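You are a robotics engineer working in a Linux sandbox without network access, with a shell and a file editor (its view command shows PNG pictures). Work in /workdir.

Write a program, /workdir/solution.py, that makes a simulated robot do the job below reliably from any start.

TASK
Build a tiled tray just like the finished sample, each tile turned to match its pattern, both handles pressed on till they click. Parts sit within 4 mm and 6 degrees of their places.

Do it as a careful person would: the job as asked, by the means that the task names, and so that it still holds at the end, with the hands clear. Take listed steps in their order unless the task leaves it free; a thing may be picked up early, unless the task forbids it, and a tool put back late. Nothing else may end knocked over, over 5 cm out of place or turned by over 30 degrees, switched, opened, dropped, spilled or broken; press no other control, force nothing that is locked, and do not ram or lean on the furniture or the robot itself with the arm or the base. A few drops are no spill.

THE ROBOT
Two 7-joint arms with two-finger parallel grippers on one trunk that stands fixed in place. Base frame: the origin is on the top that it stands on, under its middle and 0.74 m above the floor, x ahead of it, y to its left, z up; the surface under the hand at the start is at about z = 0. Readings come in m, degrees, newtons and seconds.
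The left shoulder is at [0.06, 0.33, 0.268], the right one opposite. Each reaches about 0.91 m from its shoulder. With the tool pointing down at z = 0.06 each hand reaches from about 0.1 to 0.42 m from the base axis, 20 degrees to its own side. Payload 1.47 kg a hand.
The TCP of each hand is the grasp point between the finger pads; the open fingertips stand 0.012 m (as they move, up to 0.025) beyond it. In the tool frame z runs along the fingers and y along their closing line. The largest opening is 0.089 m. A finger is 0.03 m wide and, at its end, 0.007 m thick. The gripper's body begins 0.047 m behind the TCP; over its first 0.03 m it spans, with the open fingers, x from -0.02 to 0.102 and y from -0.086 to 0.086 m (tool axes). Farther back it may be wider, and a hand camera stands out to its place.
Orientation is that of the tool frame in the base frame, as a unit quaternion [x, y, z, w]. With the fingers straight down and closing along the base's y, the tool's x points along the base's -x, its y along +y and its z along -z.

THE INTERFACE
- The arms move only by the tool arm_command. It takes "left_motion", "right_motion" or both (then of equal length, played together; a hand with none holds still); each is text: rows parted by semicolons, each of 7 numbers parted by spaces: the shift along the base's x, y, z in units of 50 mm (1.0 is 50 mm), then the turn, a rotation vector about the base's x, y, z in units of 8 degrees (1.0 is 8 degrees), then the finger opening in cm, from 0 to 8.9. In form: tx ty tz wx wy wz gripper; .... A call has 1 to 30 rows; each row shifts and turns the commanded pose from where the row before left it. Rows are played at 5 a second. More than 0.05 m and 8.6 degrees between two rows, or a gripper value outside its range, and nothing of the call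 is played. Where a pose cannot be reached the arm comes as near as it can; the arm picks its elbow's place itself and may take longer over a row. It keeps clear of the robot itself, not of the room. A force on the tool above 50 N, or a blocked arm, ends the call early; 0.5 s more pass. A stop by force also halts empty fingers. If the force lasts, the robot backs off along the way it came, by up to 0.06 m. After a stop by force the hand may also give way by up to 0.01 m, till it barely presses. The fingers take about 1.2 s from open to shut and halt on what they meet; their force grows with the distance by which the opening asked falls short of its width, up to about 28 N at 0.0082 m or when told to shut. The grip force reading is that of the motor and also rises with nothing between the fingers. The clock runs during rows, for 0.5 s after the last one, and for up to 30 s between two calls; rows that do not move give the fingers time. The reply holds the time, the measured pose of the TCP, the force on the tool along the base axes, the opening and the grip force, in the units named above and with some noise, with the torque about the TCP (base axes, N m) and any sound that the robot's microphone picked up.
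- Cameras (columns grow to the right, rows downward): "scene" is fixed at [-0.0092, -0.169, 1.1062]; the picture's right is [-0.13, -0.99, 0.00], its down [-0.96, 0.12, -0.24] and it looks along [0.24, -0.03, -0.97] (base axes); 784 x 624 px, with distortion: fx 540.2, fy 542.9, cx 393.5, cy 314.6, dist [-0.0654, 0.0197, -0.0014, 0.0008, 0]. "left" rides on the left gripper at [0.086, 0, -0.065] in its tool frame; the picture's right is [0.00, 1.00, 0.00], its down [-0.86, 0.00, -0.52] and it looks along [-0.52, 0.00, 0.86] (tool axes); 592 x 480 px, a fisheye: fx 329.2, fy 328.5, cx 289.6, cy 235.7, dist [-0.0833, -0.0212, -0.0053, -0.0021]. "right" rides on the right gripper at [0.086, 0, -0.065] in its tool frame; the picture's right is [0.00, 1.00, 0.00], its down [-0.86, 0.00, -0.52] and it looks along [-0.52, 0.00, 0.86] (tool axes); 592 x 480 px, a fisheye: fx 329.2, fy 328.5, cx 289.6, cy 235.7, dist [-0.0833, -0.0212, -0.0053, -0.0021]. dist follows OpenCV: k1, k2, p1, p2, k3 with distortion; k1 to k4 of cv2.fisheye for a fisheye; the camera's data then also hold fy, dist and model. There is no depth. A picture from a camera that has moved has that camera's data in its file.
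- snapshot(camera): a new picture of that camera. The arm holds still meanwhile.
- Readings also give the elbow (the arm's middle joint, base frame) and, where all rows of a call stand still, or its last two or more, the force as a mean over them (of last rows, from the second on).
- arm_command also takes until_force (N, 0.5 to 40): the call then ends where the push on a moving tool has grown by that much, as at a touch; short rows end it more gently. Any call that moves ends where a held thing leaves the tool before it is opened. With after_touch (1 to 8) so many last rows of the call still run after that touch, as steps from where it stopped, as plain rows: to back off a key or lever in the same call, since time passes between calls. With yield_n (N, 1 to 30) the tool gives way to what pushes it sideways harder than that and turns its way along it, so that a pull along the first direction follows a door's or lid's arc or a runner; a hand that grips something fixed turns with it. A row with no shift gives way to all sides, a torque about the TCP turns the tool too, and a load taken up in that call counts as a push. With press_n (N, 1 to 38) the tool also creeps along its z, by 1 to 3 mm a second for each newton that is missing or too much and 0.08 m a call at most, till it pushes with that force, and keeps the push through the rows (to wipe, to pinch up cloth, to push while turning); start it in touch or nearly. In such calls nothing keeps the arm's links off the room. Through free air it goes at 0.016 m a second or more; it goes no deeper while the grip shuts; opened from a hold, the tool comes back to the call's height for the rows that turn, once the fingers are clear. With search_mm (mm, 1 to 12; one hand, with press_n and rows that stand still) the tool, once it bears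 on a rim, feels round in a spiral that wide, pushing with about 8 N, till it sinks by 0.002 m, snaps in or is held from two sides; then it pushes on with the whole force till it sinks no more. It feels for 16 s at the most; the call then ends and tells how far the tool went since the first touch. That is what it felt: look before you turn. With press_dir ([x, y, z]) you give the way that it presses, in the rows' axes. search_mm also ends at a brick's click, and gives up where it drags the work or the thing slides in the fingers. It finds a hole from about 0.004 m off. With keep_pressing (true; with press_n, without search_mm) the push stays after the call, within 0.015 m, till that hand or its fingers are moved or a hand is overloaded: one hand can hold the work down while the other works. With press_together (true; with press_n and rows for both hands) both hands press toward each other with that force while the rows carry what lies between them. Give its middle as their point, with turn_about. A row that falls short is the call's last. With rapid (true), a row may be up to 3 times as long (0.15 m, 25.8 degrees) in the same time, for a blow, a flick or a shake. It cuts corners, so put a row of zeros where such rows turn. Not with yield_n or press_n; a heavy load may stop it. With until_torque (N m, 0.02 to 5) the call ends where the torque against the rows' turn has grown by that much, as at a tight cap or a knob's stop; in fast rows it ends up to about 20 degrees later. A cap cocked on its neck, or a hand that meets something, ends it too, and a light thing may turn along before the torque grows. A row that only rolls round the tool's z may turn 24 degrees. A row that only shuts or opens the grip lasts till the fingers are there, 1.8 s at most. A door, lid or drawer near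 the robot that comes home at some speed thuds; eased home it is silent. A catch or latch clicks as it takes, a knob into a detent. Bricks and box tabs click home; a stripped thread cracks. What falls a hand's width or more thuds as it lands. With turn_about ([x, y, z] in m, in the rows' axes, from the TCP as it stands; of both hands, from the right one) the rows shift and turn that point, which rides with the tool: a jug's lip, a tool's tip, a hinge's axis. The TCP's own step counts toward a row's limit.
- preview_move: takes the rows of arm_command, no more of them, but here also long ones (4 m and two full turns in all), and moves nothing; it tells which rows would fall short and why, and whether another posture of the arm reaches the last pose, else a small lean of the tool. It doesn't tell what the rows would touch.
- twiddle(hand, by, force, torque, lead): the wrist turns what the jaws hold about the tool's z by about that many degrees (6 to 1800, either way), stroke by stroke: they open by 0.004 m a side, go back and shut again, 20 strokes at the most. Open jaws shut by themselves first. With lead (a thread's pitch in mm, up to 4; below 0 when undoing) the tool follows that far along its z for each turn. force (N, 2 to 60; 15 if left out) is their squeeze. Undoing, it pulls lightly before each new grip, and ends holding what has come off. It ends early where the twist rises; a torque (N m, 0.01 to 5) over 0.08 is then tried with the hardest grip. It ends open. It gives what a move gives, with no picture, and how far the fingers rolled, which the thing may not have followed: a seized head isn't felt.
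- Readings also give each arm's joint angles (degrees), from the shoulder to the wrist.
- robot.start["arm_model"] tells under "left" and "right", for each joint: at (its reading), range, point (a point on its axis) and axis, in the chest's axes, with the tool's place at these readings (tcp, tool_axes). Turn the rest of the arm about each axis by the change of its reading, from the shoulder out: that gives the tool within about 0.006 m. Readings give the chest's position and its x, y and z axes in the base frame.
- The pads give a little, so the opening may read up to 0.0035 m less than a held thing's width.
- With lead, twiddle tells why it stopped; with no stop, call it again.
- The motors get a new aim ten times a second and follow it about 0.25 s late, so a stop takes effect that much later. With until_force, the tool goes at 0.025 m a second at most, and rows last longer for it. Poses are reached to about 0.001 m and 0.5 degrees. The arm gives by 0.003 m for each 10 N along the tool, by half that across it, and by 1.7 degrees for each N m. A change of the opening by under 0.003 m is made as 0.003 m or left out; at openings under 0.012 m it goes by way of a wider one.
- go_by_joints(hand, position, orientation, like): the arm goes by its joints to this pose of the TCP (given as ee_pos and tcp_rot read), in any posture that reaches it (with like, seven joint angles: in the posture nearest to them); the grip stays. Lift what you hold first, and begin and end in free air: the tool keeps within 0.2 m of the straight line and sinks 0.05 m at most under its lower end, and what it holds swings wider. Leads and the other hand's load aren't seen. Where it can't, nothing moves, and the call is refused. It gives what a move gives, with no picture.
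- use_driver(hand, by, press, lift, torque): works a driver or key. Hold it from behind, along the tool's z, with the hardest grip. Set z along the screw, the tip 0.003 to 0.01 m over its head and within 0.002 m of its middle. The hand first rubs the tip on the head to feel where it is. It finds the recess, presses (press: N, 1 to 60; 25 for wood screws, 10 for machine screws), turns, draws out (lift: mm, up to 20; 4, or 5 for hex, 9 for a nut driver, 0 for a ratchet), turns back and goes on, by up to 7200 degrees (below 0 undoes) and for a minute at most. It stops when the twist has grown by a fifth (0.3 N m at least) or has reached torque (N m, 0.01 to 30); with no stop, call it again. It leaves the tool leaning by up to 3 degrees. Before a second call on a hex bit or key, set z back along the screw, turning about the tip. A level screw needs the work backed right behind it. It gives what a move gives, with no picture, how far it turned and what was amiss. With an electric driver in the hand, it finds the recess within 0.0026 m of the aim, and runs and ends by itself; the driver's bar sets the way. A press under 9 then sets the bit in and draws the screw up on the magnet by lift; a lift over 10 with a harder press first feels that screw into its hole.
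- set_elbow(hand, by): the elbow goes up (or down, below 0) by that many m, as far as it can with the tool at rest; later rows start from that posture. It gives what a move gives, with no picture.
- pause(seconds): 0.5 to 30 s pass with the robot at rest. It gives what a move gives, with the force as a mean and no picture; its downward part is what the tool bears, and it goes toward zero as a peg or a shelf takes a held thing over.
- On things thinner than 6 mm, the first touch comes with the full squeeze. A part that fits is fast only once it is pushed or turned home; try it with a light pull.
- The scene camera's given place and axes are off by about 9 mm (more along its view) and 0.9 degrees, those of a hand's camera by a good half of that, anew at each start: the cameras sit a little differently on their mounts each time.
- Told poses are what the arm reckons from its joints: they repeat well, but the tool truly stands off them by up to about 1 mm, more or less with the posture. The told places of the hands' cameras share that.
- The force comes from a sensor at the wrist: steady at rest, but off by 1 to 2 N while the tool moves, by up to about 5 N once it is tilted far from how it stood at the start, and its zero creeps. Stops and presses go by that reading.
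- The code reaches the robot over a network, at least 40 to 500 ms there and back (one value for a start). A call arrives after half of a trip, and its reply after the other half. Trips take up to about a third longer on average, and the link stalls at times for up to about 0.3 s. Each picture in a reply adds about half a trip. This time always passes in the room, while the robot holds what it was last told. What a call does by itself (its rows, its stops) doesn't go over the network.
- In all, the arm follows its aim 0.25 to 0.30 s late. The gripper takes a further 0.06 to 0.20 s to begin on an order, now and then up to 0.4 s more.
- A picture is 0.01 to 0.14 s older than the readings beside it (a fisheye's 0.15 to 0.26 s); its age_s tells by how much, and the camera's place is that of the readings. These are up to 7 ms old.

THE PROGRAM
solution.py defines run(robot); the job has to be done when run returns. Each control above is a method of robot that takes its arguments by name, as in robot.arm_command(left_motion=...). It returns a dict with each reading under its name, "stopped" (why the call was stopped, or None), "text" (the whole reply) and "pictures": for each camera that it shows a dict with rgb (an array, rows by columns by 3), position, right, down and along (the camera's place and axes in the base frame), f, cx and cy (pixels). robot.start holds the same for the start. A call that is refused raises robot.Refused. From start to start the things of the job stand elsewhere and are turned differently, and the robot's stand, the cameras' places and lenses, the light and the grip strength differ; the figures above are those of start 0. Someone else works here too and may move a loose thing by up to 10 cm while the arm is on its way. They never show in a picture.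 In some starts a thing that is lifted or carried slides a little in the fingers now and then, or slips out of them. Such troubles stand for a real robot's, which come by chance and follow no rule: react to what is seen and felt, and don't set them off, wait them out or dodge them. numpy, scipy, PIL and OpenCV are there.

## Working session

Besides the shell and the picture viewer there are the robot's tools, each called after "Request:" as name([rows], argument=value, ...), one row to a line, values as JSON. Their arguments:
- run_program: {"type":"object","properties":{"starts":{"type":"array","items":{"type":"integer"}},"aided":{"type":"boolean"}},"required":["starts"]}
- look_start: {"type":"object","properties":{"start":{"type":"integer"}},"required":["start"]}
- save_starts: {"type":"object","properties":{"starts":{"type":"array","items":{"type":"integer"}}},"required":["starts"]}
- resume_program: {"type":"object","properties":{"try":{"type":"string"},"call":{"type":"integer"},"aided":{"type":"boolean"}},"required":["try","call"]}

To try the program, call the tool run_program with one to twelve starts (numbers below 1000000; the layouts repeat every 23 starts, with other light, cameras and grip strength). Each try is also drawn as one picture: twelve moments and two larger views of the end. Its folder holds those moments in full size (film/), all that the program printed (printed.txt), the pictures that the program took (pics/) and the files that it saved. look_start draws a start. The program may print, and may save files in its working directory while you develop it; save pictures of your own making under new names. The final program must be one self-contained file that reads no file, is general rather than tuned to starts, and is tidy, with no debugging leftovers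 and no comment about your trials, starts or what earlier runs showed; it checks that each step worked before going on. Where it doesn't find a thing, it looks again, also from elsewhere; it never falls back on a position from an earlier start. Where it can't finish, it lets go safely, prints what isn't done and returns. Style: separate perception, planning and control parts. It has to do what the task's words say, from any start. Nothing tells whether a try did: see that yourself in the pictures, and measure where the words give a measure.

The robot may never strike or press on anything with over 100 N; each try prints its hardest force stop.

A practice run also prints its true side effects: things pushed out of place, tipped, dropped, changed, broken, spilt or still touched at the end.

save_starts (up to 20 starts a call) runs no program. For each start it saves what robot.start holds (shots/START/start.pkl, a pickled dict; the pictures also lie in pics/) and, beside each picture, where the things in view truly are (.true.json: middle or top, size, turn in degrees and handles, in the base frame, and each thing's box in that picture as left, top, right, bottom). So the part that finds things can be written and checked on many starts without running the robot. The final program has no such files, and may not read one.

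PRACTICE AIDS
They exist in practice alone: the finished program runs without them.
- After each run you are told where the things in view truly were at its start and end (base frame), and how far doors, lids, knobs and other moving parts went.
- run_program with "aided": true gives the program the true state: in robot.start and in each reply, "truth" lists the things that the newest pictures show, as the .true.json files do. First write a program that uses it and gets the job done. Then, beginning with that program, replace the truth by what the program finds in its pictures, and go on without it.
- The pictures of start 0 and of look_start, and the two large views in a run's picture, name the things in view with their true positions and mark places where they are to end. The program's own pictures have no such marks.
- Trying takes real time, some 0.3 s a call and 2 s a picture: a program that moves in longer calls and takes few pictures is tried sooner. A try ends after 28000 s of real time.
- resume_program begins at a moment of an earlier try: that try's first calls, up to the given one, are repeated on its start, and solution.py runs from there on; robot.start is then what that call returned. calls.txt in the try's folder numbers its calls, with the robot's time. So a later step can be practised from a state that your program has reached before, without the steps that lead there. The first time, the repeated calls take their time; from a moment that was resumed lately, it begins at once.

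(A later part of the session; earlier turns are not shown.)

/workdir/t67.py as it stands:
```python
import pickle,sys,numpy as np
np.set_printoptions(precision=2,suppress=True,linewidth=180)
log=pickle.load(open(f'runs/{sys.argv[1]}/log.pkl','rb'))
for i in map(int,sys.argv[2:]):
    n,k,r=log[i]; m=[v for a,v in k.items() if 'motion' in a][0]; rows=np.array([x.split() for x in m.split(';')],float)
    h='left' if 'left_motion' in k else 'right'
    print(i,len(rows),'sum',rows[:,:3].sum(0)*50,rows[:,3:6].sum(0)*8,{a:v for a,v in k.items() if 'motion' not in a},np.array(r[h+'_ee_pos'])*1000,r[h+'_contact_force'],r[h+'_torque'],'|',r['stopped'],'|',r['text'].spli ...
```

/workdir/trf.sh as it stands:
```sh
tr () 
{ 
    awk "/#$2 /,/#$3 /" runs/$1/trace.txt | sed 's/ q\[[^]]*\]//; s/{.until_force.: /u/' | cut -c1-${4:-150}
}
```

```bash
cd /workdir; cat src/g_cell.py; cat dev.py; cat ld.py; ls runs | tail -15
```

```text
# ======================================================================================
# Control: both hands at the bench, and keeping track of what lies on it
# ======================================================================================

PART_COUNTS = {LONG_RAIL: 2, SHORT_RAIL: 2, HANDLE: 2, CORNER: 4, BORDER: 6, FLOWER: 2}
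CALIBRATION_LOOKS = [(.08, 0, .15), (.1, -.1, .3), (0, -.07, .15), (-.08, 0, .15), (-.1, .1, .3), (0, .06, .18), (0, 0, .15),
                     (-.1, -.1, .26), (.1, .1, .26), (-.06, -.06, .16), (.06, .06, .16), (0, -.12, .22), (0, 0, .2)]
SURVEY_POINTS = [(.26, .02), (.4, .02), (.2, -.27), (.42, -.27), (.45, -.5), (.42, -.7), (.17, -.68), (.2, -.48)]


class Cell:
    """The two hands, and what is known of the bench and the parts on it."""

    def __init__(self, robot):
        readings = dict(robot.start)
        self.left, self.right = self.hands = [Hand(robot, side, readings) for side in ("left", "right")]
        self.first_views = {hand: hand.view_of(robot.start["pictures"][hand.side]) for hand in self.hands}
        self.active, self.parking, self.refused = None, {}, []
        self.fixtures, self.rack, self.area = [], None, None
        self.tray, self.loose = None, []
        self.chance = np.random.default_rng(0)

    def other(self, hand):
        return self.left if hand is self.right else self.right

    def parts(self):
        """The low things on the bench."""
        return ([self.rack] if self.rack else []) + (self.tray.parts() if self.tray else []) + self.loose

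    def take_away(self, part):
        self.loose = [other for other in self.loose if other is not part]
        for slot in self.tray.slots:
            slot.part = None if slot.part is part else slot.part

    def scenery(self, view=None, hand=None):
        """All that may hide a thing, with what a hand carries."""
        carried = [Part(hand.held.kind, view.tool @ hand.held.pose)] if hand and hand.held else []
        return self.fixtures + [Part(PEDESTALS, np.eye(4))] + self.parts() + carried

    # ---- getting about

    def obstacles(self, hand):
        """What a hand has to keep clear of once it is given the bench."""
        other = self.other(hand)
        posture = self.parking_of(other) if other is self.active else other.posture
        return Obstacles(hand.arm, self.fixtures, self.parts(), other.arm.spheres(posture, other.spheres())[:2])

    def plan(self, hand, options, opening=None):
        """The best of some ways, for the hand as it is or, where the fingers' room is already checked, for an opening."""
        spheres = hand.spheres() if opening is None else hand_spheres(opening)
        return best_reach(self.obstacles(hand), options, spheres, hand.posture)

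    def travel_to(self, hand, posture):
        for _ in range(8):
            route = plan_route(self.obstacles(hand), hand.posture, posture, hand.spheres(), self.refused, bool(hand.held))
            if route is None:
                break
            while route and hand.go(route[0]):
                route.pop(0)
            if not route:
                return
            self.refused.append((hand.posture, route[0]))
        raise Trouble(f"no clear way for the {hand.side} arm")

    def parking_of(self, hand):
        """A posture that is up and out of the other hand's way."""
        if hand not in self.parking:
            outward = 1 if hand is self.left else -1
            options = [Reach([tool_pose(hand.arm.base + (0.3 * np.cos(heading), 0.3 * np.sin(heading), 0.3), heading + yaw)],
                             -2 * outward * heading)
                       for heading in outward * np.arange(0, 71, 10) * DEG for yaw in np.array([90, 180, 270]) * DEG]
            reach = best_reach(Obstacles(hand.arm, self.fixtures, [], (MAST[:, :3], MAST[:, 3])), options, hand_spheres(WIDE_OPEN))
            if reach is None:
                raise Trouble(f"no place to park the {hand.side} hand")
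            self.parking[hand] = reach.posture
        return self.parking[hand]

    def make_way_for(self, hand):
        if hand is not self.active:
            self.travel_to(self.other(hand), self.parking_of(self.other(hand)))
            self.active = hand

    def use(self, hand):
        """Gives the bench to a hand and makes its camera ready."""
        self.make_way_for(hand)
        if not hand.camera.calibrated:
            self.calibrate(hand)

    # ---- looking

    def look_at(self, hand, target, distance, unlike=()):
        """Takes a picture of a point from about that far, if it can from another side than some earlier views."""
        reach = self.plan(hand, viewing_options(target, distance, [yaw_of(view.tool) + np.pi for view in unlike]))
        if reach is None:
            raise Trouble(f"the {hand.side} hand cannot look at {np.round(target, 2)}")
        self.travel_to(hand, reach.posture)
        return hand.look()

    def find_rack(self):
        """Finds the twelve tiles, and by them the rack and the bench's fixtures."""
        for hand, view in self.first_views.items():
            hand.camera.white = bench_colour([view])
        view = self.first_views[self.left]
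        tiles = find_tiles(view, np.array([RACK_X, view.eye[1], TILE_ON_RACK]), 0.3)
        for attempt in range(8):
            middle = np.array([RACK_X, 0.3 - 0.1 * attempt, TILE_ON_RACK])
            if tiles:
                middle[1] = rack_middle(tiles)
                self.fixtures, self.rack = [Part(FIXTURES, shift(y=middle[1]))], Part(RACK, shift(y=middle[1]))
                self.area, self.loose = BENCH_TOP + (0, middle[1]), tiles
            if len(tiles) >= (12 if attempt < 3 else 10):
                return
            view = self.look_at(self.left, middle, 0.32, [view] if attempt else [])
            tiles = apart(find_tiles(view, middle, 0.3) + tiles, 0.04)
        raise Trouble(f"found {len(tiles)} of the twelve tiles")

    def calibrate(self, hand):
        """Looks at the tiles from all sides and from near and far, to find how the hand's camera sits."""
        tiles = [part for part in self.parts() if part.kind in TILES]
        centre = np.append(np.median([tile.pose[:2, 3] for tile in tiles], axis=0), TILE_ON_RACK)
        toward = (hand.arm.base - centre)[:2]
        centre[:2] += unit(toward) * np.clip(norm(toward) - 0.5, 0, 0.08)
        views = []
        for x, y, distance in CALIBRATION_LOOKS:
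            try:
                views.append(self.look_at(hand, centre + (x, y, 0), distance, views[-3:]))
            except Trouble:
                continue
            if len(views) >= 7:
                hand.camera.white = bench_colour(views + [self.first_views[hand]])
                hand.camera.calibrated = calibrate(hand.camera, views, centre)
                if hand.camera.calibrated:
                    return
        raise Trouble(f"could not calibrate the {hand.side} camera")

    def survey(self):
        """Finds the tray and all parts anew, looking from other sides while any is missing. Names what stays missing."""
        self.use(self.right)
        self.right.open_to(WIDE_OPEN)
        views, taken = [], {}
        for distance in (0.34, 0.28, 0.24):
            earlier, views = views, []
            looks = [("tray", self.tray.bottom.pose[:3, 3], 0.21)] * 2 if self.tray else []
            looks += [(point, apply(self.rack.pose, (*point, 0)), distance) for point in SURVEY_POINTS]
            for name, target, away in looks:
                target = target + self.chance.uniform(-0.015, 0.015, 3) * (1, 1, 0)
                try:
                    views.append(self.look_at(self.right, target, away, taken.get(name, [])))
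                    taken[name] = views[-1:]
                except Trouble:
                    continue
            missing = self.take_stock(views, earlier)
            if not missing:
                break
        return missing

    def take_stock(self, views, earlier):
        """Sorts what some pictures show into the tray's slots and the loose parts. Names what is missing."""
        self.loose = []
        if not self.find_tray(views):
            return [BOARD.name]
        tray = self.tray
        for slot in tray.tiles:
            slot.part = None
        for kind in (*RAILS, HANDLE):
            for part in find_shapes(views, kind, self.lacking(kind), self.area, self.scenery()):
                self.sort_in(part)
            for slot in tray.slots:
                if slot.kind is kind and self.lacking(kind):
                    slot.part = slot.part or self.part_in(slot, views)
        for tile in all_tiles(views + earlier, self.scenery()):
            self.sort_in(tile)
        return [kind.name for kind in PART_COUNTS if self.lacking(kind)]

    def lacking(self, kind):
        return max(PART_COUNTS[kind] - sum(part.kind is kind for part in self.parts()), 0)

    def sort_in(self, part):
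        for slot in self.tray.slots:
            if slot.kind is part.kind and not slot.part and slot.holds(self.tray.local(part)):
                slot.part = part
                return
        self.loose.append(part)

    def find_tray(self, views):
        """Finds the tray as it is built so far, wherever it stands."""
        if self.tray is None:
            bottoms = find_shapes(views, BOARD, 1, self.area, self.scenery())
            self.tray = Tray(bottoms[0]) if bottoms else None
            return bool(bottoms)
        if self.fit_tray(views):
            return True
        woodwork, others = self.tray.woodwork(), [part for part in self.scenery() if part not in self.tray.parts()]
        anchor, fits = woodwork[:2][-1], []
        for guess in footprint_guesses(views, Part(anchor.kind, shift(z=anchor.pose[2, 3])), self.area, others, 6):
            for half_turn in symmetries(anchor.kind):
                jump = guess.pose @ half_turn @ inverse(anchor.pose)
                change, match = fit_outlines(views, [Part(part.kind, jump @ part.pose) for part in woodwork], flat_doubt(4, 2.5), others)
                fits.append((match - 0.05 * abs(yaw_of(jump)), change @ jump))
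        match, change = max(fits, key=lambda fit: fit[0], default=(0, None))
        if match > 0.6:
            self.tray.move(change)
        return match > 0.6

    def follow_tray(self, hand, view=None):
        """Brings the tray's pose up to date from where the hand is. An empty hand may leave for a better look."""
        views, posture = [view or hand.look()], hand.posture
        while not self.fit_tray(views[-1:], hand):
            if hand.held or len(views) == 3:
                raise Trouble("the tray is no longer where it was")
            views.append(self.look_at(hand, self.tray.bottom.pose[:3, 3], 0.2, views))
        if len(views) > 1:
            self.travel_to(hand, posture)

    def fit_tray(self, views, hand=None):
        """Fits the tray where it is believed to be. Tells whether it is there."""
        bottom = self.tray.bottom.pose
        self.tray.move(flat_pose(*bottom[:2, 3], 8 * MM, yaw_of(bottom)) @ inverse(bottom))
        change, match = fit_outlines(views, self.tray.woodwork(), flat_doubt(2, 1), self.scenery(views[0], hand))
        if match > 0.6:
            self.tray.move(change)
        return match > 0.6

    def part_in(self, slot, views):
        """The part that the pictures show at a slot's start, or None."""
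        expected = Part(slot.kind, self.tray.bottom.pose @ slot.start)
        doubt = Doubt((1.5, 1.5, 1.5), (1, 1, 2)) if slot.kind in TILES else Doubt((.5, .5, 2 if slot.kind is HANDLE else .3), (.2, .2, .2))
        part, match = fit_part(views, expected, doubt, [other for other in self.scenery() if other is not slot.part])
        return part if slot.holds(self.tray.local(part)) and match > good_match(slot.kind) else None

    def measure_held(self, hand, view):
        """Finds how a part sits in the fingers. Tells how far it has slid, or None if it is not seen.

        Its depth shows poorly, so that is taken to be as gripped unless it has clearly sunk or slid.
        """
        kind, frame = hand.held.kind, view.tool @ shift(z=fingertip(hand.held_width) - 0.005)
        usual, wide = Doubt((3, 0.5, 0.3), (0.5, 1.5, 0.3), frame), Doubt((6, 0.5, 5), (2, 6, 0.5), frame)
        expected, others = Part(kind, view.tool @ hand.held.pose), self.scenery()
        free, free_match = fit_part([view], expected, wide, others)
        part, match = fit_part([view], expected, usual, others)
        slides = free.corners() - expected.corners()
        slid = (norm(slides).max() > 6 * MM or slides[:, 2].mean() < -2 * MM) if kind in TILES else norm(slides).max() > 14 * MM
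        if free_match > good_match(kind) and (slid or match < 0.5):
            part = fit_part([view], free, wide, others)[0]
        elif match < (0.4 if kind in TILES else 0.5):       # a held tile often glares
            return None
        hand.held.pose = inverse(view.tool) @ part.pose
        return norm(part.corners() - expected.corners()).max()

# ---- development wrapper ----
import pickle, time, traceback, sys, builtins
np.set_printoptions(precision=2, suppress=True, linewidth=170)
_LOG = []; MAX_CALLS = 1500
def note(*a): _LOG.append(' '.join(str(x) for x in a))
def print(*a):
    if a and not isinstance(a[-1], Trouble) and isinstance(a[-1], Exception): a = a + (traceback.format_exc(),)
    note('>>>', *a); builtins.print('#%d' % (len(_REC.log) - 1), *a)
def _show(p): return '%s %s y%.2f t%.1f' % (p.kind.name, p.pose[:3, 3] * 1000, yaw_of(p.pose) / DEG, tilt_of(p.pose) / DEG)
class Recorder:
    def __init__(s, robot):
        s.robot, s.start, s.Refused, s.log, s.pics = robot, robot.start, robot.Refused, [], 0
        s.keep('start', {}, robot.start)
    def keep(s, name, kw, r):
        if not isinstance(r, str):
            r = dict(r); r['pictures'] = {c: {k: v for k, v in p.items() if k != 'rgb'} for c, p in (r.get('pictures') or {}).items()}
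        s.log.append((name, kw, r))
    def __getattr__(s, name):
        def call(**kw):
            if len(s.log) > MAX_CALLS: raise KeyboardInterrupt
            try: r = getattr(s.robot, name)(**kw)
            except s.Refused as e:
                s.keep(name, kw, str(e)); note('   #%d %s REFUSED %s' % (len(s.log) - 1, name, e), np.round(kw.get('like', 0))); raise
            s.keep(name, kw, r)
            h = kw.get('hand') or ('left' if 'left_motion' in kw else 'right')
            if name != 'snapshot':
                q = np.array(r[h + '_joint angles'])
                more = (' offlike %.0f' % abs(q - kw['like']).max()) if 'like' in kw else ' ' + str({k: v for k, v in kw.items() if 'motion' not in k} or '')
                extra = {k: v for k, v in r.items() if not k.startswith(('left', 'right', 'chest', 'stopped', 'hardest', 'stops so')) and k not in ('t', 'text', 'pictures', 'truth')}
                note('   #%d t%.0f %s %s p%s q%s F%s w%.1f/%.0f%s %s %s' % (len(s.log) - 1, r['t'], name[:3], h[0], (np.array(r[h + '_ee_pos']) * 1000).round(1), q.round().astype(int), r[h + '_contact_force'], r[h + '_gripper_width'] * 1000, r[h + '_gripper_force'], more, (r['stopped'] or '')[:150].replace('the force on the tool changed by as much as was asked; the commanded pose now lies on the row', 'TOUCH|').split('|')[0], extra or ''))
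            else: s.pics += 1; note('   #%d snap %d' % (len(s.log) - 1, s.pics))
            return r
        return call
def _trace(owner, name, after=None, before=None):
    f = owner[name] if isinstance(owner, dict) else getattr(owner, name)
    def g(*a, **k):
        caller = sys._getframe(1).f_code.co_name
        if before: note(name.upper(), before(*a, **k))
        r = f(*a, **k)
        if after:
            t = after(caller, r, *a, **k)
            if t: note('      ', name, '<' + caller, t)
        return r
    owner.__setitem__(name, g) if isinstance(owner, dict) else setattr(owner, name, g)
_G = globals()
_trace(_G, 'fit_part', lambda c, r, v, p, *a: c in ('part_in', 'measure_held') and 'm%.2f moved %s %s' % (r[1], (inverse(v[0].tool) @ r[0].pose - inverse(v[0].tool) @ p.pose)[:3, 3] * 1000, v[0].tool[:3, :3].T @ rotvec_of(r[0].pose @ inverse(p.pose)) / DEG))
_trace(_G, 'fit_loose', lambda c, r, v, p, *a: c in ('pick', 'set_down') and 'm%.2f %s moved %s' % (r[1], _show(r[0]), (r[0].pose - p.pose)[:3, 3] * 1000))
_trace(_G, 'fit_outlines', lambda c, r, v, p, *a: c in ('fit_tray',) and 'm%.2f moved %s %.2f' % (r[1], (r[0] @ p[0].pose - p[0].pose)[:3, 3] * 1000, yaw_of(r[0]) / DEG))
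_trace(_G, 'calibrate', lambda c, r, cam, *a: '%s %s %s' % (r, (inverse(NOMINAL_MOUNT) @ cam.mount)[:3, 3] * 1000, rotvec_of(inverse(NOMINAL_MOUNT) @ cam.mount) * 1000))
_trace(Cell, 'take_stock', lambda c, r, s, *a: 'missing %s\n' % r + '\n'.join('          ' + ('loose ' if p in s.loose else '') + _show(p) for p in s.parts()))
_trace(Hand, 'feel', lambda c, r, s, g, *a: '%s %s' % ((s.tool - g)[:3, 3] * 1000, rotvec_of(s.tool @ inverse(g)) / DEG))
_trace(Pins, 'hole', lambda c, r, s, t, e: '%d %s' % (e, r * 1000))
_trace(PinSearch, 'middle', lambda c, r, s: '%s' % (r * 1000))
_trace(Builder, 'fill', before=lambda s, slot: '%s %s cpu %.0f' % (slot.kind.name, slot.place[:2, 3] * 1000, time.process_time()))
_trace(Builder, 'pick', before=lambda s, h, r: '%s %s cost %.1f tilt %.0f roll %.0f along %.0f open %.0f' % (h.side, _show(r.part), r.cost, tool_tilt(r.poses[0]) / DEG, r.grip.roll / DEG, r.grip.along * 1000, r.opening * 1000))
for _n in ('mount', 'set_down', 'push_row', 'widen_gap', 'press_handle', 'recover', 'slide_tray', 'shift_aside', 'pass_on'): _trace(Builder, _n, before=lambda *a: '')
_trace(Builder, 'measure_tiles', lambda c, r, s: '\n' + '\n'.join('        ' + ' '.join('%s%5.1f' % ((s.cell.tray.local(t.part) - t.place)[:2, 3] * 1000, yaw_of(inverse(t.place) @ s.cell.tray.local(t.part)) / DEG) for t in row) for row in s.cell.tray.rows))
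_trace(Tray, 'gap_for', lambda c, r, *a: '%.1f' % (r * 1000))
_FITS, _CELLS = [], []
_trace(Cell, '__init__', lambda c, r, s, *a: _CELLS.append(s))
def _pk(ps): return [(p.kind.name, p.pose.copy()) for p in ps]
_look = Hand.look
def _look2(s):
    v = _look(s); v.call = len(_REC.log) - 1; return v
Hand.look = _look2
def _keep(owner, name, what):
    f = getattr(owner, name)
    def g(s, *a, **k):
        _FITS.append((name, len(_REC.log) - 1, dict(what(s, *a, **k), scenery=_pk(s.scenery()), tray=_pk(s.tray.parts()) if s.tray else None)))
        return f(s, *a, **k)
    setattr(owner, name, g)
_keep(Cell, 'fit_tray', lambda s, views, hand=None: dict(views=[v.call for v in views], held=_pk([hand.held]) if hand and hand.held else []))
_keep(Cell, 'measure_held', lambda s, hand, view: dict(views=[view.call], held=_pk([hand.held]), width=hand.held_width))
_keep(Cell, 'take_stock', lambda s, views, earlier: dict(views=[v.call for v in views]))
_run = run
def run(robot):
    global _REC
    _REC = rec = Recorder(robot); t0 = time.process_time()
    try: _run(rec)
    except BaseException: print(traceback.format_exc()[-600:])
    print('cpu %.0f' % (time.process_time() - t0), 'pics', rec.pics)
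    pickle.dump((_FITS, {h.side: (h.camera.mount, h.camera.white) for h in _CELLS[0].hands}), open('fits.pkl', 'wb'))
    if type(robot).__name__ not in ('Replay', 'Mock'):
        pickle.dump(rec.log, open('log.pkl', 'wb')); open('trace.txt', 'w').write('\n'.join(_LOG) + '\n')
import glob,os
os.environ.setdefault('OMP_NUM_THREADS','1'); os.environ.setdefault('OPENBLAS_NUM_THREADS','1')
for f in sorted(glob.glob('/workdir/src/[a-h]_*.py')): exec(compile(open(f).read(),f,'exec'))
import pickle,time,json,sys
np.set_printoptions(precision=2,suppress=True,linewidth=180)
def load_pic(path):
    p=json.load(open(path[:-4]+'.json')); p['rgb']=cv2.imread(path)[...,::-1].copy(); return p
def pic_view(path,cam,opening=.0888):
    p=load_pic(path); axes=Rotation.from_matrix(np.array([p['right'],p['down'],p['along']]).T).as_matrix()
    pos=np.array(p['position'])-axes@NOMINAL_MOUNT[:3,:3].T@NOMINAL_MOUNT[:3,3]
    return View(p,cam,pos,opening)
def truth(s):
    th={}
    for c in ('scene','left','right'):
        for t in json.load(open(f'/workdir/shots/{s%23}/pics/000_{c}.true.json'))['things']: th[(t['name'],tuple(t['centre']))]=t
    return list(th.values())
def overlay(view,parts,scale=2,col=(0,255,0)):
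    im=cv2.resize(np.ascontiguousarray(view.picture['rgb'][...,::-1]),None,fx=scale,fy=scale,interpolation=cv2.INTER_CUBIC)
    for part in parts:
        eye=apply(inverse(part.pose),view.eye)
        for so in part.kind.solids:
            for a,b in so.outline(eye)[0]:
                n=int(norm(a-b)/.003)+2; P=view.project(apply(part.pose,np.linspace(a,b,n)))
                for u,v in (P+.5)*scale-.5:
                    if 0<=u<im.shape[1]-1 and 0<=v<im.shape[0]-1: im[int(round(v)),int(round(u))]=col
    return im
import re
def run5_views(s,cam):
    fs=sorted(glob.glob(f'/workdir/runs/005_start{s}/pics/*_right.png'))[1:]
    lines=open(f'/workdir/runs/005_start{s}/printed.txt').read().split('\n')
    ps=[np.array(re.search(r'p\[(.*?)\]',lines[i-1]).group(1).split(),float)/1000 for i,l in enumerate(lines) if 'snap' in l and ' r p[' in lines[i-1]]
    assert len(ps)==len(fs)==16
    return [View(load_pic(f),cam,p,w) for f,p,w in zip(fs,ps,[.0888]*12+[.062,.03,.016,0])]
def survey_data(s):
    cams=pickle.load(open('/workdir/cams.pkl','rb')); cam=Camera(); cam.mount,cam.white,ry=cams[s]
    vs=run5_views(s,cam); return vs[6:12],ry,vs[12:]
def run4_views():
    cam=survey_data(0)[0][0].camera; last=None; vs=[]
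    for e in pickle.load(open('/workdir/runs/004_start0/log.pkl','rb')):
        for r in e:
            if not isinstance(r,dict): continue
            if 'right_ee_pos' in r: last=r
            p=r if 'rgb' in r else (r.get('pictures') or {}).get('right')
            if p and last: vs.append(View(p,cam,last['right_ee_pos'],last['right_gripper_width']))
    return vs
def show(part): return '%-11s %s yaw %7.2f tilt %5.1f'%(part.kind.name,part.pose[:3,3]*1000,yaw_of(part.pose)/DEG,tilt_of(part.pose)/DEG)
def sheet(name,ims,cols=3):
    ims=list(ims)
    while len(ims)%cols: ims.append(ims[0]*0)
    cv2.imwrite('/workdir/view/'+name,np.vstack([np.hstack(ims[i:i+cols]) for i in range(0,len(ims),cols)]),[1,93])
import re
def run_views(d):
    """call number -> view, with the calibrated camera"""
    log=pickle.load(open(d+'/log.pkl','rb')); cams={'left':Camera(),'right':Camera()}; vs={}; last=None
    tr=open(d+'/trace.txt').read(); files=[f for f in sorted(glob.glob(d+'/pics/*.png'),key=lambda f:int(os.path.basename(f).split('_')[0])) if '/000_' not in f]
    for m in re.finditer(r'snap \d+\n\s+calibrate <calibrate True \[(.*?)\] \[(.*?)\]',tr):
        n=int(re.findall(r'#(\d+) snap',tr[:m.start()+8])[-1]); side=log[n][1]['camera']
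        cams[side].mount=NOMINAL_MOUNT@pose(*(np.array(g.split(),float)/1000 for g in m.groups()))
    for i,(name,kw,r) in enumerate(log):
        if isinstance(r,str): continue
        if 'right_ee_pos' in r: last=r
        if name=='snapshot':
            c=kw['camera']; vs[i]=View(load_pic(files.pop(0)),cams[c],last[c+'_ee_pos'],last[c+'_gripper_width'])
    for c in cams.values():
        mine=[v for v in vs.values() if v.camera is c][:7]
        if mine: c.white=bench_colour(mine)
    return vs
KINDS={k.name:k for k in (*TILES,*RAILS,HANDLE,BOARD,RACK,FIXTURES,PEDESTALS)}
def unpk(l): return [Part(KINDS[n],p) for n,p in l]
_RC={}
def load_run(name):
    if name not in _RC:
        d='/workdir/runs/'+name; vs=run_views(d); fits,cams=pickle.load(open(d+'/fits.pkl','rb'))
        log=pickle.load(open(d+'/log.pkl','rb'))
        for i,v in vs.items(): v.camera.mount,v.camera.white=cams[log[i][1]['camera']]
        _RC[name]=vs,fits
    return _RC[name]
class _R: pass
def cell_at(name,call,what):
    """a Cell, a hand and the views as they were at a recorded fit"""
    vs,fits=load_run(name); f=[f for n,c,f in fits if n==what and c==call][0]
    r=_R(); r.start=pickle.load(open('/workdir/shots/0/start.pkl','rb')); c=Cell(r); sc=unpk(f['scenery'])
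    c.fixtures=[p for p in sc if p.kind is FIXTURES]; c.rack=[p for p in sc if p.kind is RACK][0]; c.area=BENCH_TOP+(0,c.rack.pose[1,3])
    n=0
    if f['tray']:
        tp=unpk(f['tray']); c.tray=Tray(tp[0]); n=len(tp)
        for p in tp[1:]: min((s for s in c.tray.slots if s.kind is p.kind),key=lambda s:norm(s.start[:3,3]-c.tray.local(p)[:3,3])).part=p
    c.loose=sc[3+n:]; h=c.right
    if f.get('held'): h.held=unpk(f['held'])[0]; h.held_width=f.get('width',0)
    return c,h,[vs[i] for i in f['views']]
def show_hits(view,parts,others,doubt=None,scale=1.3):
    im=cv2.resize(np.ascontiguousarray(view.picture['rgb'][...,::-1]),None,fx=scale,fy=scale,interpolation=cv2.INTER_CUBIC)
    doubt=doubt or flat_doubt(2,1); others=[o for o in others if o not in parts]
    pr=Profiles([view],parts,others,doubt,doubt.frame_for(parts[0]),3,.0007)
    P=np.vstack([outline_points(view,p,parts,others)[0] for p in parts]); hits=pr.steps[:,abs(pr.offsets)<=1].max(1); lev=pr.leverage().max(1)
    for (u,v),h,w in zip((view.project(P)+.5)*scale-.5,hits,pr.weights): cv2.circle(im,(int(u),int(v)),1+int(w>.5),(int(255*(1-h)),int(255*h),int(255*(1-h))),-1)
    cv2.putText(im,str((hits@pr.leverage()).round(2)),(5,20),0,.6,(0,255,255),2)
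    return im
016_start45
016_start7
017_start14
018_start14
018_start17
018_start24
018_start25
018_start26
018_start27
018_start28
018_start29
018_start32
018_start33
018_start42
018_start43
```

```bash
cd /workdir; cat pins.py; python3 pins.py 018_start28 018_start29 018_start32 018_start42 018_start33 018_start43 018_start24 018_start26 018_start27 2>&1 | grep -i -A3 handle | cut -c1-260 | head -120
```

```text
import sys,re
for run in sys.argv[1:]:
    out=''; kind=''
    for l in open(f'runs/{run}/trace.txt'):
        if l.startswith('FILL'): kind=l[5]+l.split()[2][0]
        m=re.match(r'\s+#(\d+)',l)
        if m: c=m.group(1)
        if l.startswith('MOUNT'): out+=f' |{kind}#{c}:'
        if l.startswith('WIDEN'): out+=' WIDEN'
        if 'gap_for <' in l: out+=' g'+l.split()[-1]
        v=[float(x) for x in l.split('[')[1].split(']')[0].split()] if 'hole <' in l or 'feel <' in l or 'middle <' in l else 0
        if 'hole <touch' in l: out+=' T%.1f'%v[2]
        if 'hole <find' in l: out+=' %.1f'%v[2]+'*'*(v[2]<-4)
        if 'middle <' in l: out+=' <%.1f %.1f %.1f>'%tuple(v)
        if 'feel <slip_on' in l or 'feel <lay' in l: out+=' (%.1f)'%v[2]
        if l.startswith('PRESS'): out+=' |P'
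        m=re.search(r"'until_force': ([34]0)|limit at (\d+)",l)
        if m: out+=' %sN'%(m.group(1) or m.group(2))
        if "'heard'" in l: out+=' ♪'+re.search(r"'heard': (.*?)[,}]",l).group(1)[:14]
        if l.startswith('>>> Setb'): out+=' !'+l[13:52].strip()
    print(run,out)
018_start28  |lr#41: !a long rail is not in the right hand |lr#72: T0.1 T-1.1 -0.5 -0.1 -0.9 0.1 -1.0 -6.9* -6.8* <0.7 0.1 -0.0> (-0.1) |lr#156: T2.7 T-5.7 0.1 -0.1 -0.1 0.0 -1.4 -0.3 -8.2* -1.8 -6.6* <0.5 -0.5 -0.7> (0.7) |ct#214: !a corner tile is not in the
018_start29  |lr#42: T0.7 T2.0 -6.7* -5.4* <-0.5 0.1 0.4> (0.9) |lr#95: T0.9 T0.4 -1.1 -1.5 -2.0 -2.3 -7.8* -1.2 -6.4* <-1.3 -0.6 -0.9> (0.1) |ct#131: (0.5) |bt#148: (0.8) |bt#166: (1.2) |ct#182: (-0.2) |ct#198: (0.6) |bt#214: (1.7) |bt#230: (0.1) |ct#247: (0.
018_start32  |lr#41: T0.8 T0.5 -7.3* -8.1* <0.3 -0.2 -0.1> (0.5) |lr#69: T0.6 T-0.5 -8.6* -6.7* <-0.4 -0.3 -0.7> (0.4) |ct#126: (0.1) |bt#142: (0.8) |bt#158: (0.8) |ct#174: (-0.0) |ct#190: (0.5) |bt#207: (0.7) |bt#223: (0.6) |ct#239: (-0.4) g51.9 |bt#255: (0.3
018_start42  |lr#41: T1.0 T0.8 -8.3* -8.7* <-0.6 -0.6 -2.0> (0.1) |lr#81: T0.5 T-0.4 -7.0* -0.8 -6.7* <-0.8 -0.2 -0.3> (-0.0) |ct#126: (0.7) |bt#143: (0.5) |bt#159: (0.9) |ct#175: (0.3) |ct#191: (0.8) |bt#208: (0.3) |bt#224: (0.7) |ct#240: (0.3) g51.5 |bt#256:
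018_start33  |lr#42: T1.0 T-1.0 -7.6* -7.4* <-0.7 -0.0 0.3> (0.0) !a long rail is no longer where it was |lr#109: T1.6 T-0.1 -7.8* -0.5 -7.1* <-0.9 -0.2 -0.7> (0.3) |ct#139: (0.3) |bt#156: (0.6) |bt#172: (0.3) |ct#188: (0.1) !a corner tile is not in the right 
018_start43  |lr#42: T0.7 T-0.6 -0.6 -0.6 -0.4 -7.9* -8.1* <-0.1 -0.6 -0.1> (0.2) |lr#87: T0.4 T-0.4 -7.8* -8.4* <0.0 -0.1 -0.2> (-0.0) |ct#115: (1.0) !a border tile is not in the right hand |bt#163: (1.0) |bt#179: (1.0) |ct#195: (0.2) |ct#211: (1.3) |bt#227: 
018_start24  !a long rail is no longer where it was |lr#65: T0.2 T0.9 -7.0* -6.6* <-0.8 -0.3 -0.6> (0.3) |lr#104: T0.8 T1.1 0.1 0.1 0.2 -7.5* -7.7* <0.4 0.2 0.2> (0.0) |ct#153: (0.1) |bt#169: (1.8) |bt#185: (0.9) |ct#201: (0.3) |ct#217: (0.4) |bt#234: (0.6) |b
018_start26  |lr#41: T0.3 T0.6 -7.2* -5.8* <-0.9 -0.1 -0.3> (0.6) |lr#80: T0.7 T1.4 -8.2* -7.2* <-0.4 -0.2 -0.3> (-0.1) |ct#123: (0.8) |bt#139: (1.0) |bt#155: (1.1) |ct#171: (0.4) |ct#187: (0.3) |bt#203: (-0.0) |bt#220: (0.6) !a corner tile is not in the left 
018_start27  |lr#39: T0.6 T-1.3 -7.3* -7.1* <0.1 0.1 0.5> (0.2) |lr#78: T0.4 T-0.1 -0.0 -0.1 -0.1 -0.5 -1.2 -0.2 -1.2 -1.4 -0.7 -0.5 -1.9 -2.5 -1.0 -0.9 -0.8 -1.5 !the long rail does not find its pin |lr#157: T0.1 T-0.1 -0.1 -1.6 0.0 -0.6 0.0 0.0 -1.0 -0.1 -0.
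```

```bash
cd /workdir; for s in 14 17 24 25 26 27 28 29 32 33 42 43; do echo "== $s: $(grep -c . runs/018_start$s/trace.txt) lines"; cut -c1-110 runs/018_start$s/printed.txt | head -30; done
```

```text
== 14: 908 lines
#89 Setback: a long rail is no longer where it was
#183 Setback: the long rail does not go down on its pins
#254 Setback: could not find: tray bottom
#310 Setback: the tray cannot be slid to a roomier place
#335 Setback: the tray cannot be slid to a roomier place
#356 Setback: the tray cannot be slid to a roomier place
#377 Setback: the tray cannot be slid to a roomier place
#398 Setback: the tray cannot be slid to a roomier place
#419 Setback: the tray cannot be slid to a roomier place
#440 Setback: the tray cannot be slid to a roomier place
#461 Setback: the tray cannot be slid to a roomier place
#482 Setback: the tray cannot be slid to a roomier place
#484 Not done: a long rail is not mounted
Not done: a corner tile is not mounted
Not done: a border tile is not mounted
Not done: a border tile is not mounted
Not done: a corner tile is not mounted
Not done: a corner tile is not mounted
Not done: a border tile is not mounted
Not done: a border tile is not mounted
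Not done: a corner tile is not mounted
Not done: a border tile is not mounted
Not done: a flower tile is not mounted
Not done: a flower tile is not mounted
Not done: a border tile is not mounted
Not done: a short rail is not mounted
Not done: a short rail is not mounted
Not done: a handle is not mounted
Not done: a handle is not mounted
#484 cpu 509 pics 171
== 17: 1679 lines
#40 Setback: a long rail is not in the right hand
#258 Setback: a corner tile is not in the right hand
#370 Setback: a flower tile is not in the right hand
#605 Setback: the short rail does not find its pin
#680 Setback: the right hand does not get to where it should
#682 Setback: a short rail is not in the right hand
#707 Setback: the place of a short rail cannot be reached
#729 Setback: the place of a short rail cannot be reached
#751 Setback: the place of a short rail cannot be reached
#773 Setback: the place of a short rail cannot be reached
#795 Setback: the place of a short rail cannot be reached
#817 Setback: the place of a short rail cannot be reached
#839 Setback: the place of a short rail cannot be reached
#861 Setback: the place of a short rail cannot be reached
#883 Setback: the place of a short rail cannot be reached
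#885 Not done: a short rail is not mounted
Not done: a handle is not mounted
Not done: a handle is not mounted
#885 cpu 457 pics 231
== 24: 1255 lines
#37 Setback: a long rail is no longer where it was
#631 Setback: the right hand does not get to where it should
#670 Setback: the right hand does not get to where it should
#703 Setback: the right hand does not get to where it should
#732 Not done: a handle has not clicked on
#732 cpu 161 pics 150
== 25: 2825 lines
#147 Setback: the corner tile does not sit in the fingers as it should
#187 Setback: the corner tile does not sit in the fingers as it should
#264 Setback: a corner tile is not in the left hand
#348 Setback: a corner tile is not in the left hand
#400 Setback: a corner tile is not in the left hand
#433 Setback: a corner tile is not in the left hand
#483 Setback: the corner tile does not sit in the fingers as it should
#595 Setback: a border tile is not in the left hand
#643 Setback: a corner tile is not in the left hand
#693 Setback: the corner tile does not sit in the fingers as it should
#732 Setback: the corner tile does not sit in the fingers as it should
#790 Setback: the corner tile does not sit in the fingers as it should
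#861 Setback: the border tile does not sit in the fingers as it should
#950 Setback: the border tile cannot be brought to its place
#1043 Setback: the flower tile does not sit in the fingers as it should
#1082 Setback: the flower tile does not sit in the fingers as it should
#1129 Setback: the flower tile does not sit in the fingers as it should
#1210 Setback: the fingers met something on their way down
#1274 Setback: could not find: handle
#1329 Setback: the fingers met something on their way down
#1388 Setback: the fingers met something on their way down
#1500 ^^^^^^^^^^^^^^^^^^^^^^^^^^^^^^^^^^^^^^^^^^^^^^^^^^^
  File "solution.py", line 1626, in travel_to
    while route and hand.go(route[0]):
                    ~~~~~~~^^^^^^^^^^
  File "solution.py", line 1508, in go
    reply = self.robot.go_by_joints(hand=self.side, position=goal[:3, 3].tolist(), like=(posture / DEG).tolist
                                    orientation=Rotation.from_matrix(goal[:3, :3]).as_quat().tolist())
  File "solution.py", line 2341, in call
    if len(s.log) > MAX_CALLS: raise KeyboardInterrupt
== 26: 1207 lines
#236 Setback: a corner tile is not in the left hand
#514 Setback: a handle is not in the right hand
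#608 Setback: the right hand does not get to where it should
#647 Setback: the right hand does not get to where it should
#680 Setback: the right hand does not get to where it should
#707 Not done: a handle has not clicked on
#707 cpu 177 pics 162
== 27: 1877 lines
#121 Setback: the long rail does not find its pin
#201 Setback: the long rail does not find its pin
#281 Setback: the long rail does not find its pin
#490 Setback: a corner tile is not in the left hand
#757 Setback: no hand can take a handle
#778 Setback: no hand can take a handle
#798 Setback: no hand can take a handle
#818 Setback: no hand can take a handle
#838 Setback: no hand can take a handle
#858 Setback: no hand can take a handle
#878 Setback: no hand can take a handle
#898 Setback: no hand can take a handle
#918 Setback: no hand can take a handle
#938 Setback: no hand can take a handle
#1027 The tray is finished.
#1027 cpu 393 pics 252
== 28: 2695 lines
#42 Setback: a long rail is not in the right hand
#215 Setback: a corner tile is not in the right hand
#392 Setback: a border tile is not in the right hand
#637 Setback: no clear way for the right arm
#740 Setback: the handle does not find its pin
#817 Setback: the handle does not find its pin
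#900 Setback: the handle does not sit in the fingers as it should
#935 Setback: the handle does not sit in the fingers as it should
#937 Setback: a handle is not in the right hand
#969 Setback: the handle does not sit in the fingers as it should
#1052 Setback: the right hand does not get to where it should
#1130 Setback: the right hand does not get to where it should
#1207 Setback: the handle does not find its pin
#1291 Setback: the right hand does not get to where it should
#1325 Setback: a handle is not in the right hand
#1418 Setback: the right hand does not get to where it should
#1495 Setback: the handle does not find its pin
#1500 ^^^^^^^^^^^^^^^^^^^^^^^^^^^^^^^^^^^^^
  File "solution.py", line 1538, in move
    if self.play(goals, step) or gap_between(self.tool, goals[-1])[0] > 3 * MM:
       ~~~~~~~~~^^^^^^^^^^^^^
  File "solution.py", line 1529, in play
    stopped = self._take_in(self.robot.arm_command(**{f"{self.side}_motion": motion}, **options), some)
                            ~~~~~~~~~~~~~~~~~~~~~~^^^^^^^^^^^^^^^^^^^^^^^^^^^^^^^^^^^^^^^^^^^^^^
  File "solution.py", line 2341, in call
    if len(s.log) > MAX_CALLS: raise KeyboardInterrupt
                               ^^^^^^^^^^^^^^^^^^^^^^^
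KeyboardInterrupt

#1500 cpu 406 pics 285
== 29: 2518 lines
#396 Setback: the short rail does not find its pin
#474 Setback: the right hand does not get to where it should
#650 Setback: the short rail does not find its pin
#774 Setback: the handle does not find its pin
#851 Setback: the handle does not find its pin
#928 Setback: the handle does not find its pin
#1005 Setback: the handle does not find its pin
#1082 Setback: the handle does not find its pin
#1234 Setback: the handle does not find its pin
#1312 Setback: the right hand does not get to where it should
#1390 The tray is finished.
#1390 cpu 269 pics 232
== 32: 1555 lines
#501 Setback: the handle does not find its pin
#636 Setback: the handle does not find its pin
#719 Setback: the handle does not find its pin
#790 Setback: the right hand does not get to where it should
#826 Setback: the right hand does not get to where it should
#873 Setback: a handle does not click on
#900 Not done: a handle has not clicked on
#900 cpu 184 pics 175
== 33: 1696 lines
#79 Setback: a long rail is no longer where it was
#204 Setback: a corner tile is not in the right hand
#333 Setback: a flower tile is not in the right hand
#409 Setback: could not find: corner tile
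#449 Setback: the flower tile does not sit in the fingers as it should
#642 Setback: the right hand does not get to where it should
#768 Setback: the handle does not find its pin
#950 The tray is finished.
#950 cpu 452 pics 200
== 42: 2061 lines
#256 Setback: the border tile cannot be brought to its place
#291 Setback: a border tile is not in the left hand
#594 Setback: the right hand does not get to where it should
#673 Setback: the handle does not find its pin
#767 Setback: the right hand does not get to where it should
#913 Setback: the handle does not find its pin
#987 Setback: the right hand does not get to where it should
#1064 Setback: the right hand does not get to where it should
#1103 Setback: the right hand does not get to where it should
#1136 Setback: the right hand does not get to where it should
#1165 Not done: a handle has not clicked on
#1165 cpu 265 pics 224
== 43: 1028 lines
#132 Setback: a border tile is not in the right hand
#328 Setback: the border tile cannot be brought to its place
#595 The tray is finished.
#595 cpu 144 pics 115
```

```bash
cd /workdir; . trf.sh; tr 018_start29 725 776 170 | grep -v "feel <find_pin" | head -120
```

```text
   #725 t1200 go_ r p[ 369.8 -724.7  112.5] F[-0.4, 0.3, -0.2] w21.8/0 offlike 2  
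   #726 snap 129
       fit_loose <pick m1.00 handle [ 369.47 -724.12   40.23] y177.31 t0.0 moved [ 0.46  0.17 -0.64]
   #727 t1201 arm r p[ 370.6 -723.8   79.1] F[-0.4, 0.1, 0.2] w21.8/0   
   #728 t1203 arm r p[ 370.5 -724.1   56.7] F[-0.3, 0.2, 0.1] w21.8/0 u3}  
       feel <come_down [ 0.45  0.05 -0.11] [0.   0.13 0.05]
   #729 t1204 arm r p[ 370.5 -724.1   56.6] F[-0.6, 0.4, 0.5] w10.9/28   
   #730 t1205 arm r p[ 370.4 -723.7  111.9] F[-0.3, 0.3, -1.1] w10.9/28   
MOUNT 
   #731 t1208 go_ r p[ 362.2 -461.5  109.5] F[-0.4, 0.1, -1.2] w10.9/28 offlike 0  
   #732 t1209 go_ r p[ 386.8 -301.9  138.8] F[-0.6, 0.2, -0.8] w10.9/28 offlike 0  
   #733 snap 130
       fit_part <measure_held m0.74 moved [-0.62  0.13 -2.74] [0.82 0.05 0.2 ]
       fit_part <measure_held m0.73 moved [-1.53  0.02 -0.13] [0.4  2.25 0.24]
   #734 t1212 arm r p[ 363.  -365.5  138.1] F[-0.5, -0.2, -0.8] w10.9/28   
   #735 snap 131
       fit_outlines <fit_tray m0.85 moved [ 0.62 -1.3   0.25] -0.30
   #736 t1214 arm r p[ 382.7 -332.5  131. ] F[-0.2, 0.2, -0.6] w10.9/28   
   #737 t1215 arm r p[ 388.6 -334.4  111.7] F[-0.8, 0.1, -0.6] w10.9/28   
   #738 t1217 arm r p[ 389.2 -334.2  106.8] F[-0.1, 0.2, 0.1] w10.9/28 u2} stopped in row 10 (right hand): TOUCH 
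       hole <touch_pins 0 [0.64 5.54 3.25]
   #739 t1218 arm r p[ 388.1 -334.1  114. ] F[-0.5, -0.2, -1.1] w10.9/28   
   #740 t1219 arm r p[ 385.2 -333.6  105.7] F[-0.4, 0.9, -0.8] w10.9/28   
   #741 t1224 arm r p[ 380.9 -331.2   97.4] F[-0.6, 0.3, -0.3] w10.9/28 u2} stopped in row 22 (right hand): TOUCH 
       hole <touch_pins 1 [ 1.22  6.63 -3.86]
   #742 t1225 arm r p[ 386.  -332.3  103.3] F[-0.9, 0.4, -0.8] w10.9/28   
   #743 t1226 arm r p[ 384.6 -337.1  103.3] F[-0.4, 0.2, -0.5] w10.9/28   
   #744 t1228 arm r p[ 384.4 -337.2  100.1] F[-0.6, 0.3, -0.4] w10.9/28 u2} stopped in row 7 (right hand): TOUCH 
       hole <find_pin 0 [-0.16  1.21 -0.5 ]
   #745 t1229 arm r p[ 384.3 -337.2  104.2] F[-0.5, 0.2, -1.0] w10.9/28   
   #746 t1231 arm r p[ 384.4 -337.6  100. ] F[-1.1, 0.2, -0.4] w10.9/28 u2} stopped in row 7 (right hand): TOUCH 
       hole <find_pin 0 [-0.06  0.82 -0.6 ]
   #747 t1232 arm r p[ 384.2 -337.8  104. ] F[-0.8, 0.0, -1.0] w10.9/28   
   #748 t1234 arm r p[ 384.  -337.7  100.2] F[-0.5, 0.1, -0.8] w10.9/28 u2} stopped in row 8 (right hand): TOUCH 
       hole <find_pin 0 [-0.42  0.62 -0.4 ]
   #749 t1235 arm r p[ 384.4 -337.5  104.1] F[-0.7, 0.2, -1.3] w10.9/29   
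   #750 t1238 arm r p[ 383.8 -337.4   99.5] F[-1.1, 0.4, -0.3] w10.9/28 u2} stopped in row 8 (right hand): TOUCH 
       hole <find_pin 0 [-0.69  0.86 -1.1 ]
   #751 t1239 arm r p[ 384.2 -337.6  104.4] F[-0.7, 0.5, -1.2] w10.9/28   
   #752 t1241 arm r p[ 383.9 -337.6   99.5] F[-1.3, 0.1, -0.1] w10.9/28 u2} stopped in row 9 (right hand): TOUCH 
       hole <find_pin 0 [-0.54  0.69 -1.1 ]
   #753 t1242 arm r p[ 384.  -337.6  104.4] F[-0.4, 0.2, -1.0] w10.9/28   
   #754 t1245 arm r p[ 383.6 -337.6   99.3] F[-1.2, 0.4, -0.2] w10.9/28 u2} stopped in row 10 (right hand): TOUCH 
       hole <find_pin 0 [-0.83  0.61 -1.3 ]
   #755 t1246 arm r p[ 384.  -337.7  104.1] F[-0.8, 0.3, -1.1] w10.9/28   
   #756 t1248 arm r p[ 383.5 -337.8   99.2] F[-1.1, 0.7, -0.2] w10.9/28 u2} stopped in row 9 (right hand): TOUCH 
       hole <find_pin 0 [-0.87  0.39 -1.4 ]
   #757 t1250 arm r p[ 383.5 -337.8  104.5] F[-0.9, 0.4, -1.0] w10.9/28   
   #758 t1252 arm r p[ 383.6 -337.6   99.5] F[-0.7, 0.5, -1.0] w10.9/28 u2} stopped in row 9 (right hand): TOUCH 
       hole <find_pin 0 [-0.83  0.61 -1.1 ]
   #759 t1253 arm r p[ 383.8 -338.1  103.6] F[-0.9, 0.5, -1.1] w10.9/28   
   #760 t1256 arm r p[ 383.7 -338.    99.2] F[-1.8, 0.0, 0.5] w10.9/28 u2} stopped in row 8 (right hand): TOUCH 
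       hole <find_pin 0 [-0.63  0.25 -1.4 ]
   #761 t1257 arm r p[ 383.5 -338.1  104. ] F[-1.0, 0.3, -1.0] w10.9/28   
   #762 t1259 arm r p[ 383.5 -337.8   98.9] F[-0.9, 0.1, -0.5] w10.9/28 u2} stopped in row 9 (right hand): TOUCH 
       hole <find_pin 0 [-0.87  0.39 -1.7 ]
   #763 t1260 arm r p[ 383.8 -338.1  103.9] F[-0.3, 0.0, -0.9] w10.9/28   
   #764 t1263 arm r p[ 383.4 -337.7   98.9] F[-1.6, 0.6, -0.3] w10.9/28 u2} stopped in row 9 (right hand): TOUCH 
       hole <find_pin 0 [-1.    0.46 -1.7 ]
   #765 t1264 arm r p[ 383.7 -338.3  104.4] F[-0.7, 0.1, -1.0] w10.9/28   
   #766 t1267 arm r p[ 383.3 -338.2   98.8] F[-1.3, 0.7, 0.1] w10.9/28 u2} stopped in row 10 (right hand): TOUCH 
       hole <find_pin 0 [-0.96 -0.05 -1.8 ]
   #767 t1268 arm r p[ 383.2 -338.2  104.3] F[-0.5, 0.2, -1.2] w10.9/28   
   #768 t1270 arm r p[ 383.  -338.    98.3] F[-0.9, 0.2, -0.9] w10.9/28 u2} stopped in row 10 (right hand): TOUCH 
       hole <find_pin 0 [-1.3   0.07 -2.3 ]
   #769 t1272 arm r p[ 384.5 -338.6  104.5] F[-0.7, 0.4, -1.2] w10.9/28   
   #770 t1274 arm r p[ 384.  -338.3   99.5] F[-1.2, 0.4, -0.1] w10.9/28 u2} stopped in row 9 (right hand): TOUCH 
       hole <find_pin 0 [-0.26  0.04 -1.1 ]
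   #771 t1275 arm r p[ 382.9 -337.5  104.4] F[-0.5, 0.5, -0.7] w10.9/28   
   #772 t1278 arm r p[ 383.3 -337.6   98.3] F[-1.5, 0.3, -0.2] w10.9/28 u2} stopped in row 10 (right hand): TOUCH 
       hole <find_pin 0 [-1.12  0.53 -2.3 ]
   #773 t1279 arm r p[ 383.8 -338.2  104.6] F[-0.5, 0.0, -1.0] w10.9/28   
   #774 t1282 arm r p[ 383.6 -338.1   98.7] F[-0.8, 0.4, -0.6] w10.9/27 u2} stopped in row 10 (right hand): TOUCH 
       hole <find_pin 0 [-0.7   0.13 -1.9 ]
>>> Setback: the handle does not find its pin
RECOVER 
   #775 t1283 arm r p[ 383.5 -338.1  113.9] F[-0.7, 0.2, -0.8] w10.9/28   
SET_DOWN 
   #776 t1286 go_ r p[ 126.9 -693.7  111.2] F[-0.5, 0.4, -0.7] w10.9/28 offlike 4  
```

```bash
cd /workdir; . trf.sh; tr 018_start29 743 776 170 | grep "find_pin" | paste - - | cut -c1-140; python3 t67.py 018_start29 741 742 743 744 745 746 | cut -c1-900
```

```text
       feel <find_pin [1.35 1.38 6.58] [-0.23  0.13 -0.19]	       hole <find_pin 0 [-0.16  1.21 -0.5 ]
       feel <find_pin [1.41 1.12 6.48] [-0.23  0.13 -0.19]	       hole <find_pin 0 [-0.06  0.82 -0.6 ]
       feel <find_pin [1.24 1.13 6.68] [-0.23  0.13 -0.19]	       hole <find_pin 0 [-0.42  0.62 -0.4 ]
       feel <find_pin [1.17 1.37 5.98] [-0.23  0.13 -0.19]	       hole <find_pin 0 [-0.69  0.86 -1.1 ]
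       feel <find_pin [1.36 1.32 5.98] [-0.23  0.13 -0.19]	       hole <find_pin 0 [-0.54  0.69 -1.1 ]
       feel <find_pin [1.12 1.32 5.78] [-0.23  0.13 -0.19]	       hole <find_pin 0 [-0.83  0.61 -1.3 ]
       feel <find_pin [1.08 1.17 5.68] [-0.23  0.13 -0.19]	       hole <find_pin 0 [-0.87  0.39 -1.4 ]
       feel <find_pin [1.27 1.51 5.98] [-0.23  0.13 -0.19]	       hole <find_pin 0 [-0.83  0.61 -1.1 ]
       feel <find_pin [1.31 1.15 5.68] [-0.23  0.13 -0.19]	       hole <find_pin 0 [-0.63  0.25 -1.4 ]
       feel <find_pin [1.28 1.2  5.38] [-0.23  0.13 -0.19]	       hole <find_pin 0 [-0.87  0.39 -1.7 ]
       feel <find_pin [1.2  1.38 5.38] [-0.23  0.13 -0.19]	       hole <find_pin 0 [-1.    0.46 -1.7 ]
       feel <find_pin [1.09 0.89 5.28] [-0.23  0.13 -0.19]	       hole <find_pin 0 [-0.96 -0.05 -1.8 ]
       feel <find_pin [1.12 0.88 4.78] [-0.23  0.13 -0.19]	       hole <find_pin 0 [-1.3   0.07 -2.3 ]
       feel <find_pin [1.23 1.51 5.98] [-0.23  0.13 -0.19]	       hole <find_pin 0 [-0.26  0.04 -1.1 ]
       feel <find_pin [1.66 1.15 4.78] [-0.23  0.13 -0.19]	       hole <find_pin 0 [-1.12  0.53 -2.3 ]
       feel <find_pin [1.45 1.41 5.18] [-0.23  0.13 -0.19]	       hole <find_pin 0 [-0.7   0.13 -1.9 ]
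741 30 sum [ -7.14   1.95 -11.07] [-1.99 -7.06  0.29] {'until_force': 2} [ 380.9 -331.2   97.4] [-0.6, 0.3, -0.3] [-0.04, -0.05, -0.01] | stopped in row 22 (right hand): the force on the tool changed by as much as was asked; the commanded pose now lies on the row's line, as far along as the tool got | d in row 22 (right hand): the force on the tool changed by as much as was asked; the commanded pose now lies on the row's line, as far along as the tool got
742 2 sum [ 4.38 -1.2   5.64] [1.13 4.16 0.1 ] {} [ 386.  -332.3  103.3] [-0.9, 0.4, -0.8] [-0.07, -0.13, 0.0] | None | 
743 2 sum [-1.05 -5.36  0.37] [0.36 1.31 0.  ] {} [ 384.6 -337.1  103.3] [-0.4, 0.2, -0.5] [-0.03, -0.06, 0.0] | None | 
744 15 sum [ -0.02   0.01 -10.5 ] [0. 0. 0.] {'until_force': 2} [ 384.4 -337.2  100.1] [-0.6, 0.3, -0.4] [-0.08, 0.0, -0.01] | stopped in row 7 (right hand): the force on the tool changed by as much as was asked; the commanded pose now lies on the row's line, as far along as the tool got | d in row 7 (right hand): the force on the tool changed by as much as was asked; the commanded pose now lies on the row's line, as far along as the tool got
745 2 sum [-0.05 -0.14  3.92] [0. 0. 0.] {} [ 384.3 -337.2  104.2] [-0.5, 0.2, -1.0] [-0.04, -0.08, 0.0] | None | 
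746 15 sum [ -0.02   0.01 -10.5 ] [0. 0. 0.] {'until_force': 2} [ 384.4 -337.6  100. ] [-1.1, 0.2, -0.4] [-0.01, -0.11, 0.01] | stopped in row 7 (right hand): the force on the tool changed by as much as was asked; the commanded pose now lies on the row's line, as far along as the tool got | d in row 7 (right hand): the force on the tool changed by as much as was asked; the commanded pose now lies on the row's line, as far along as the tool got
```

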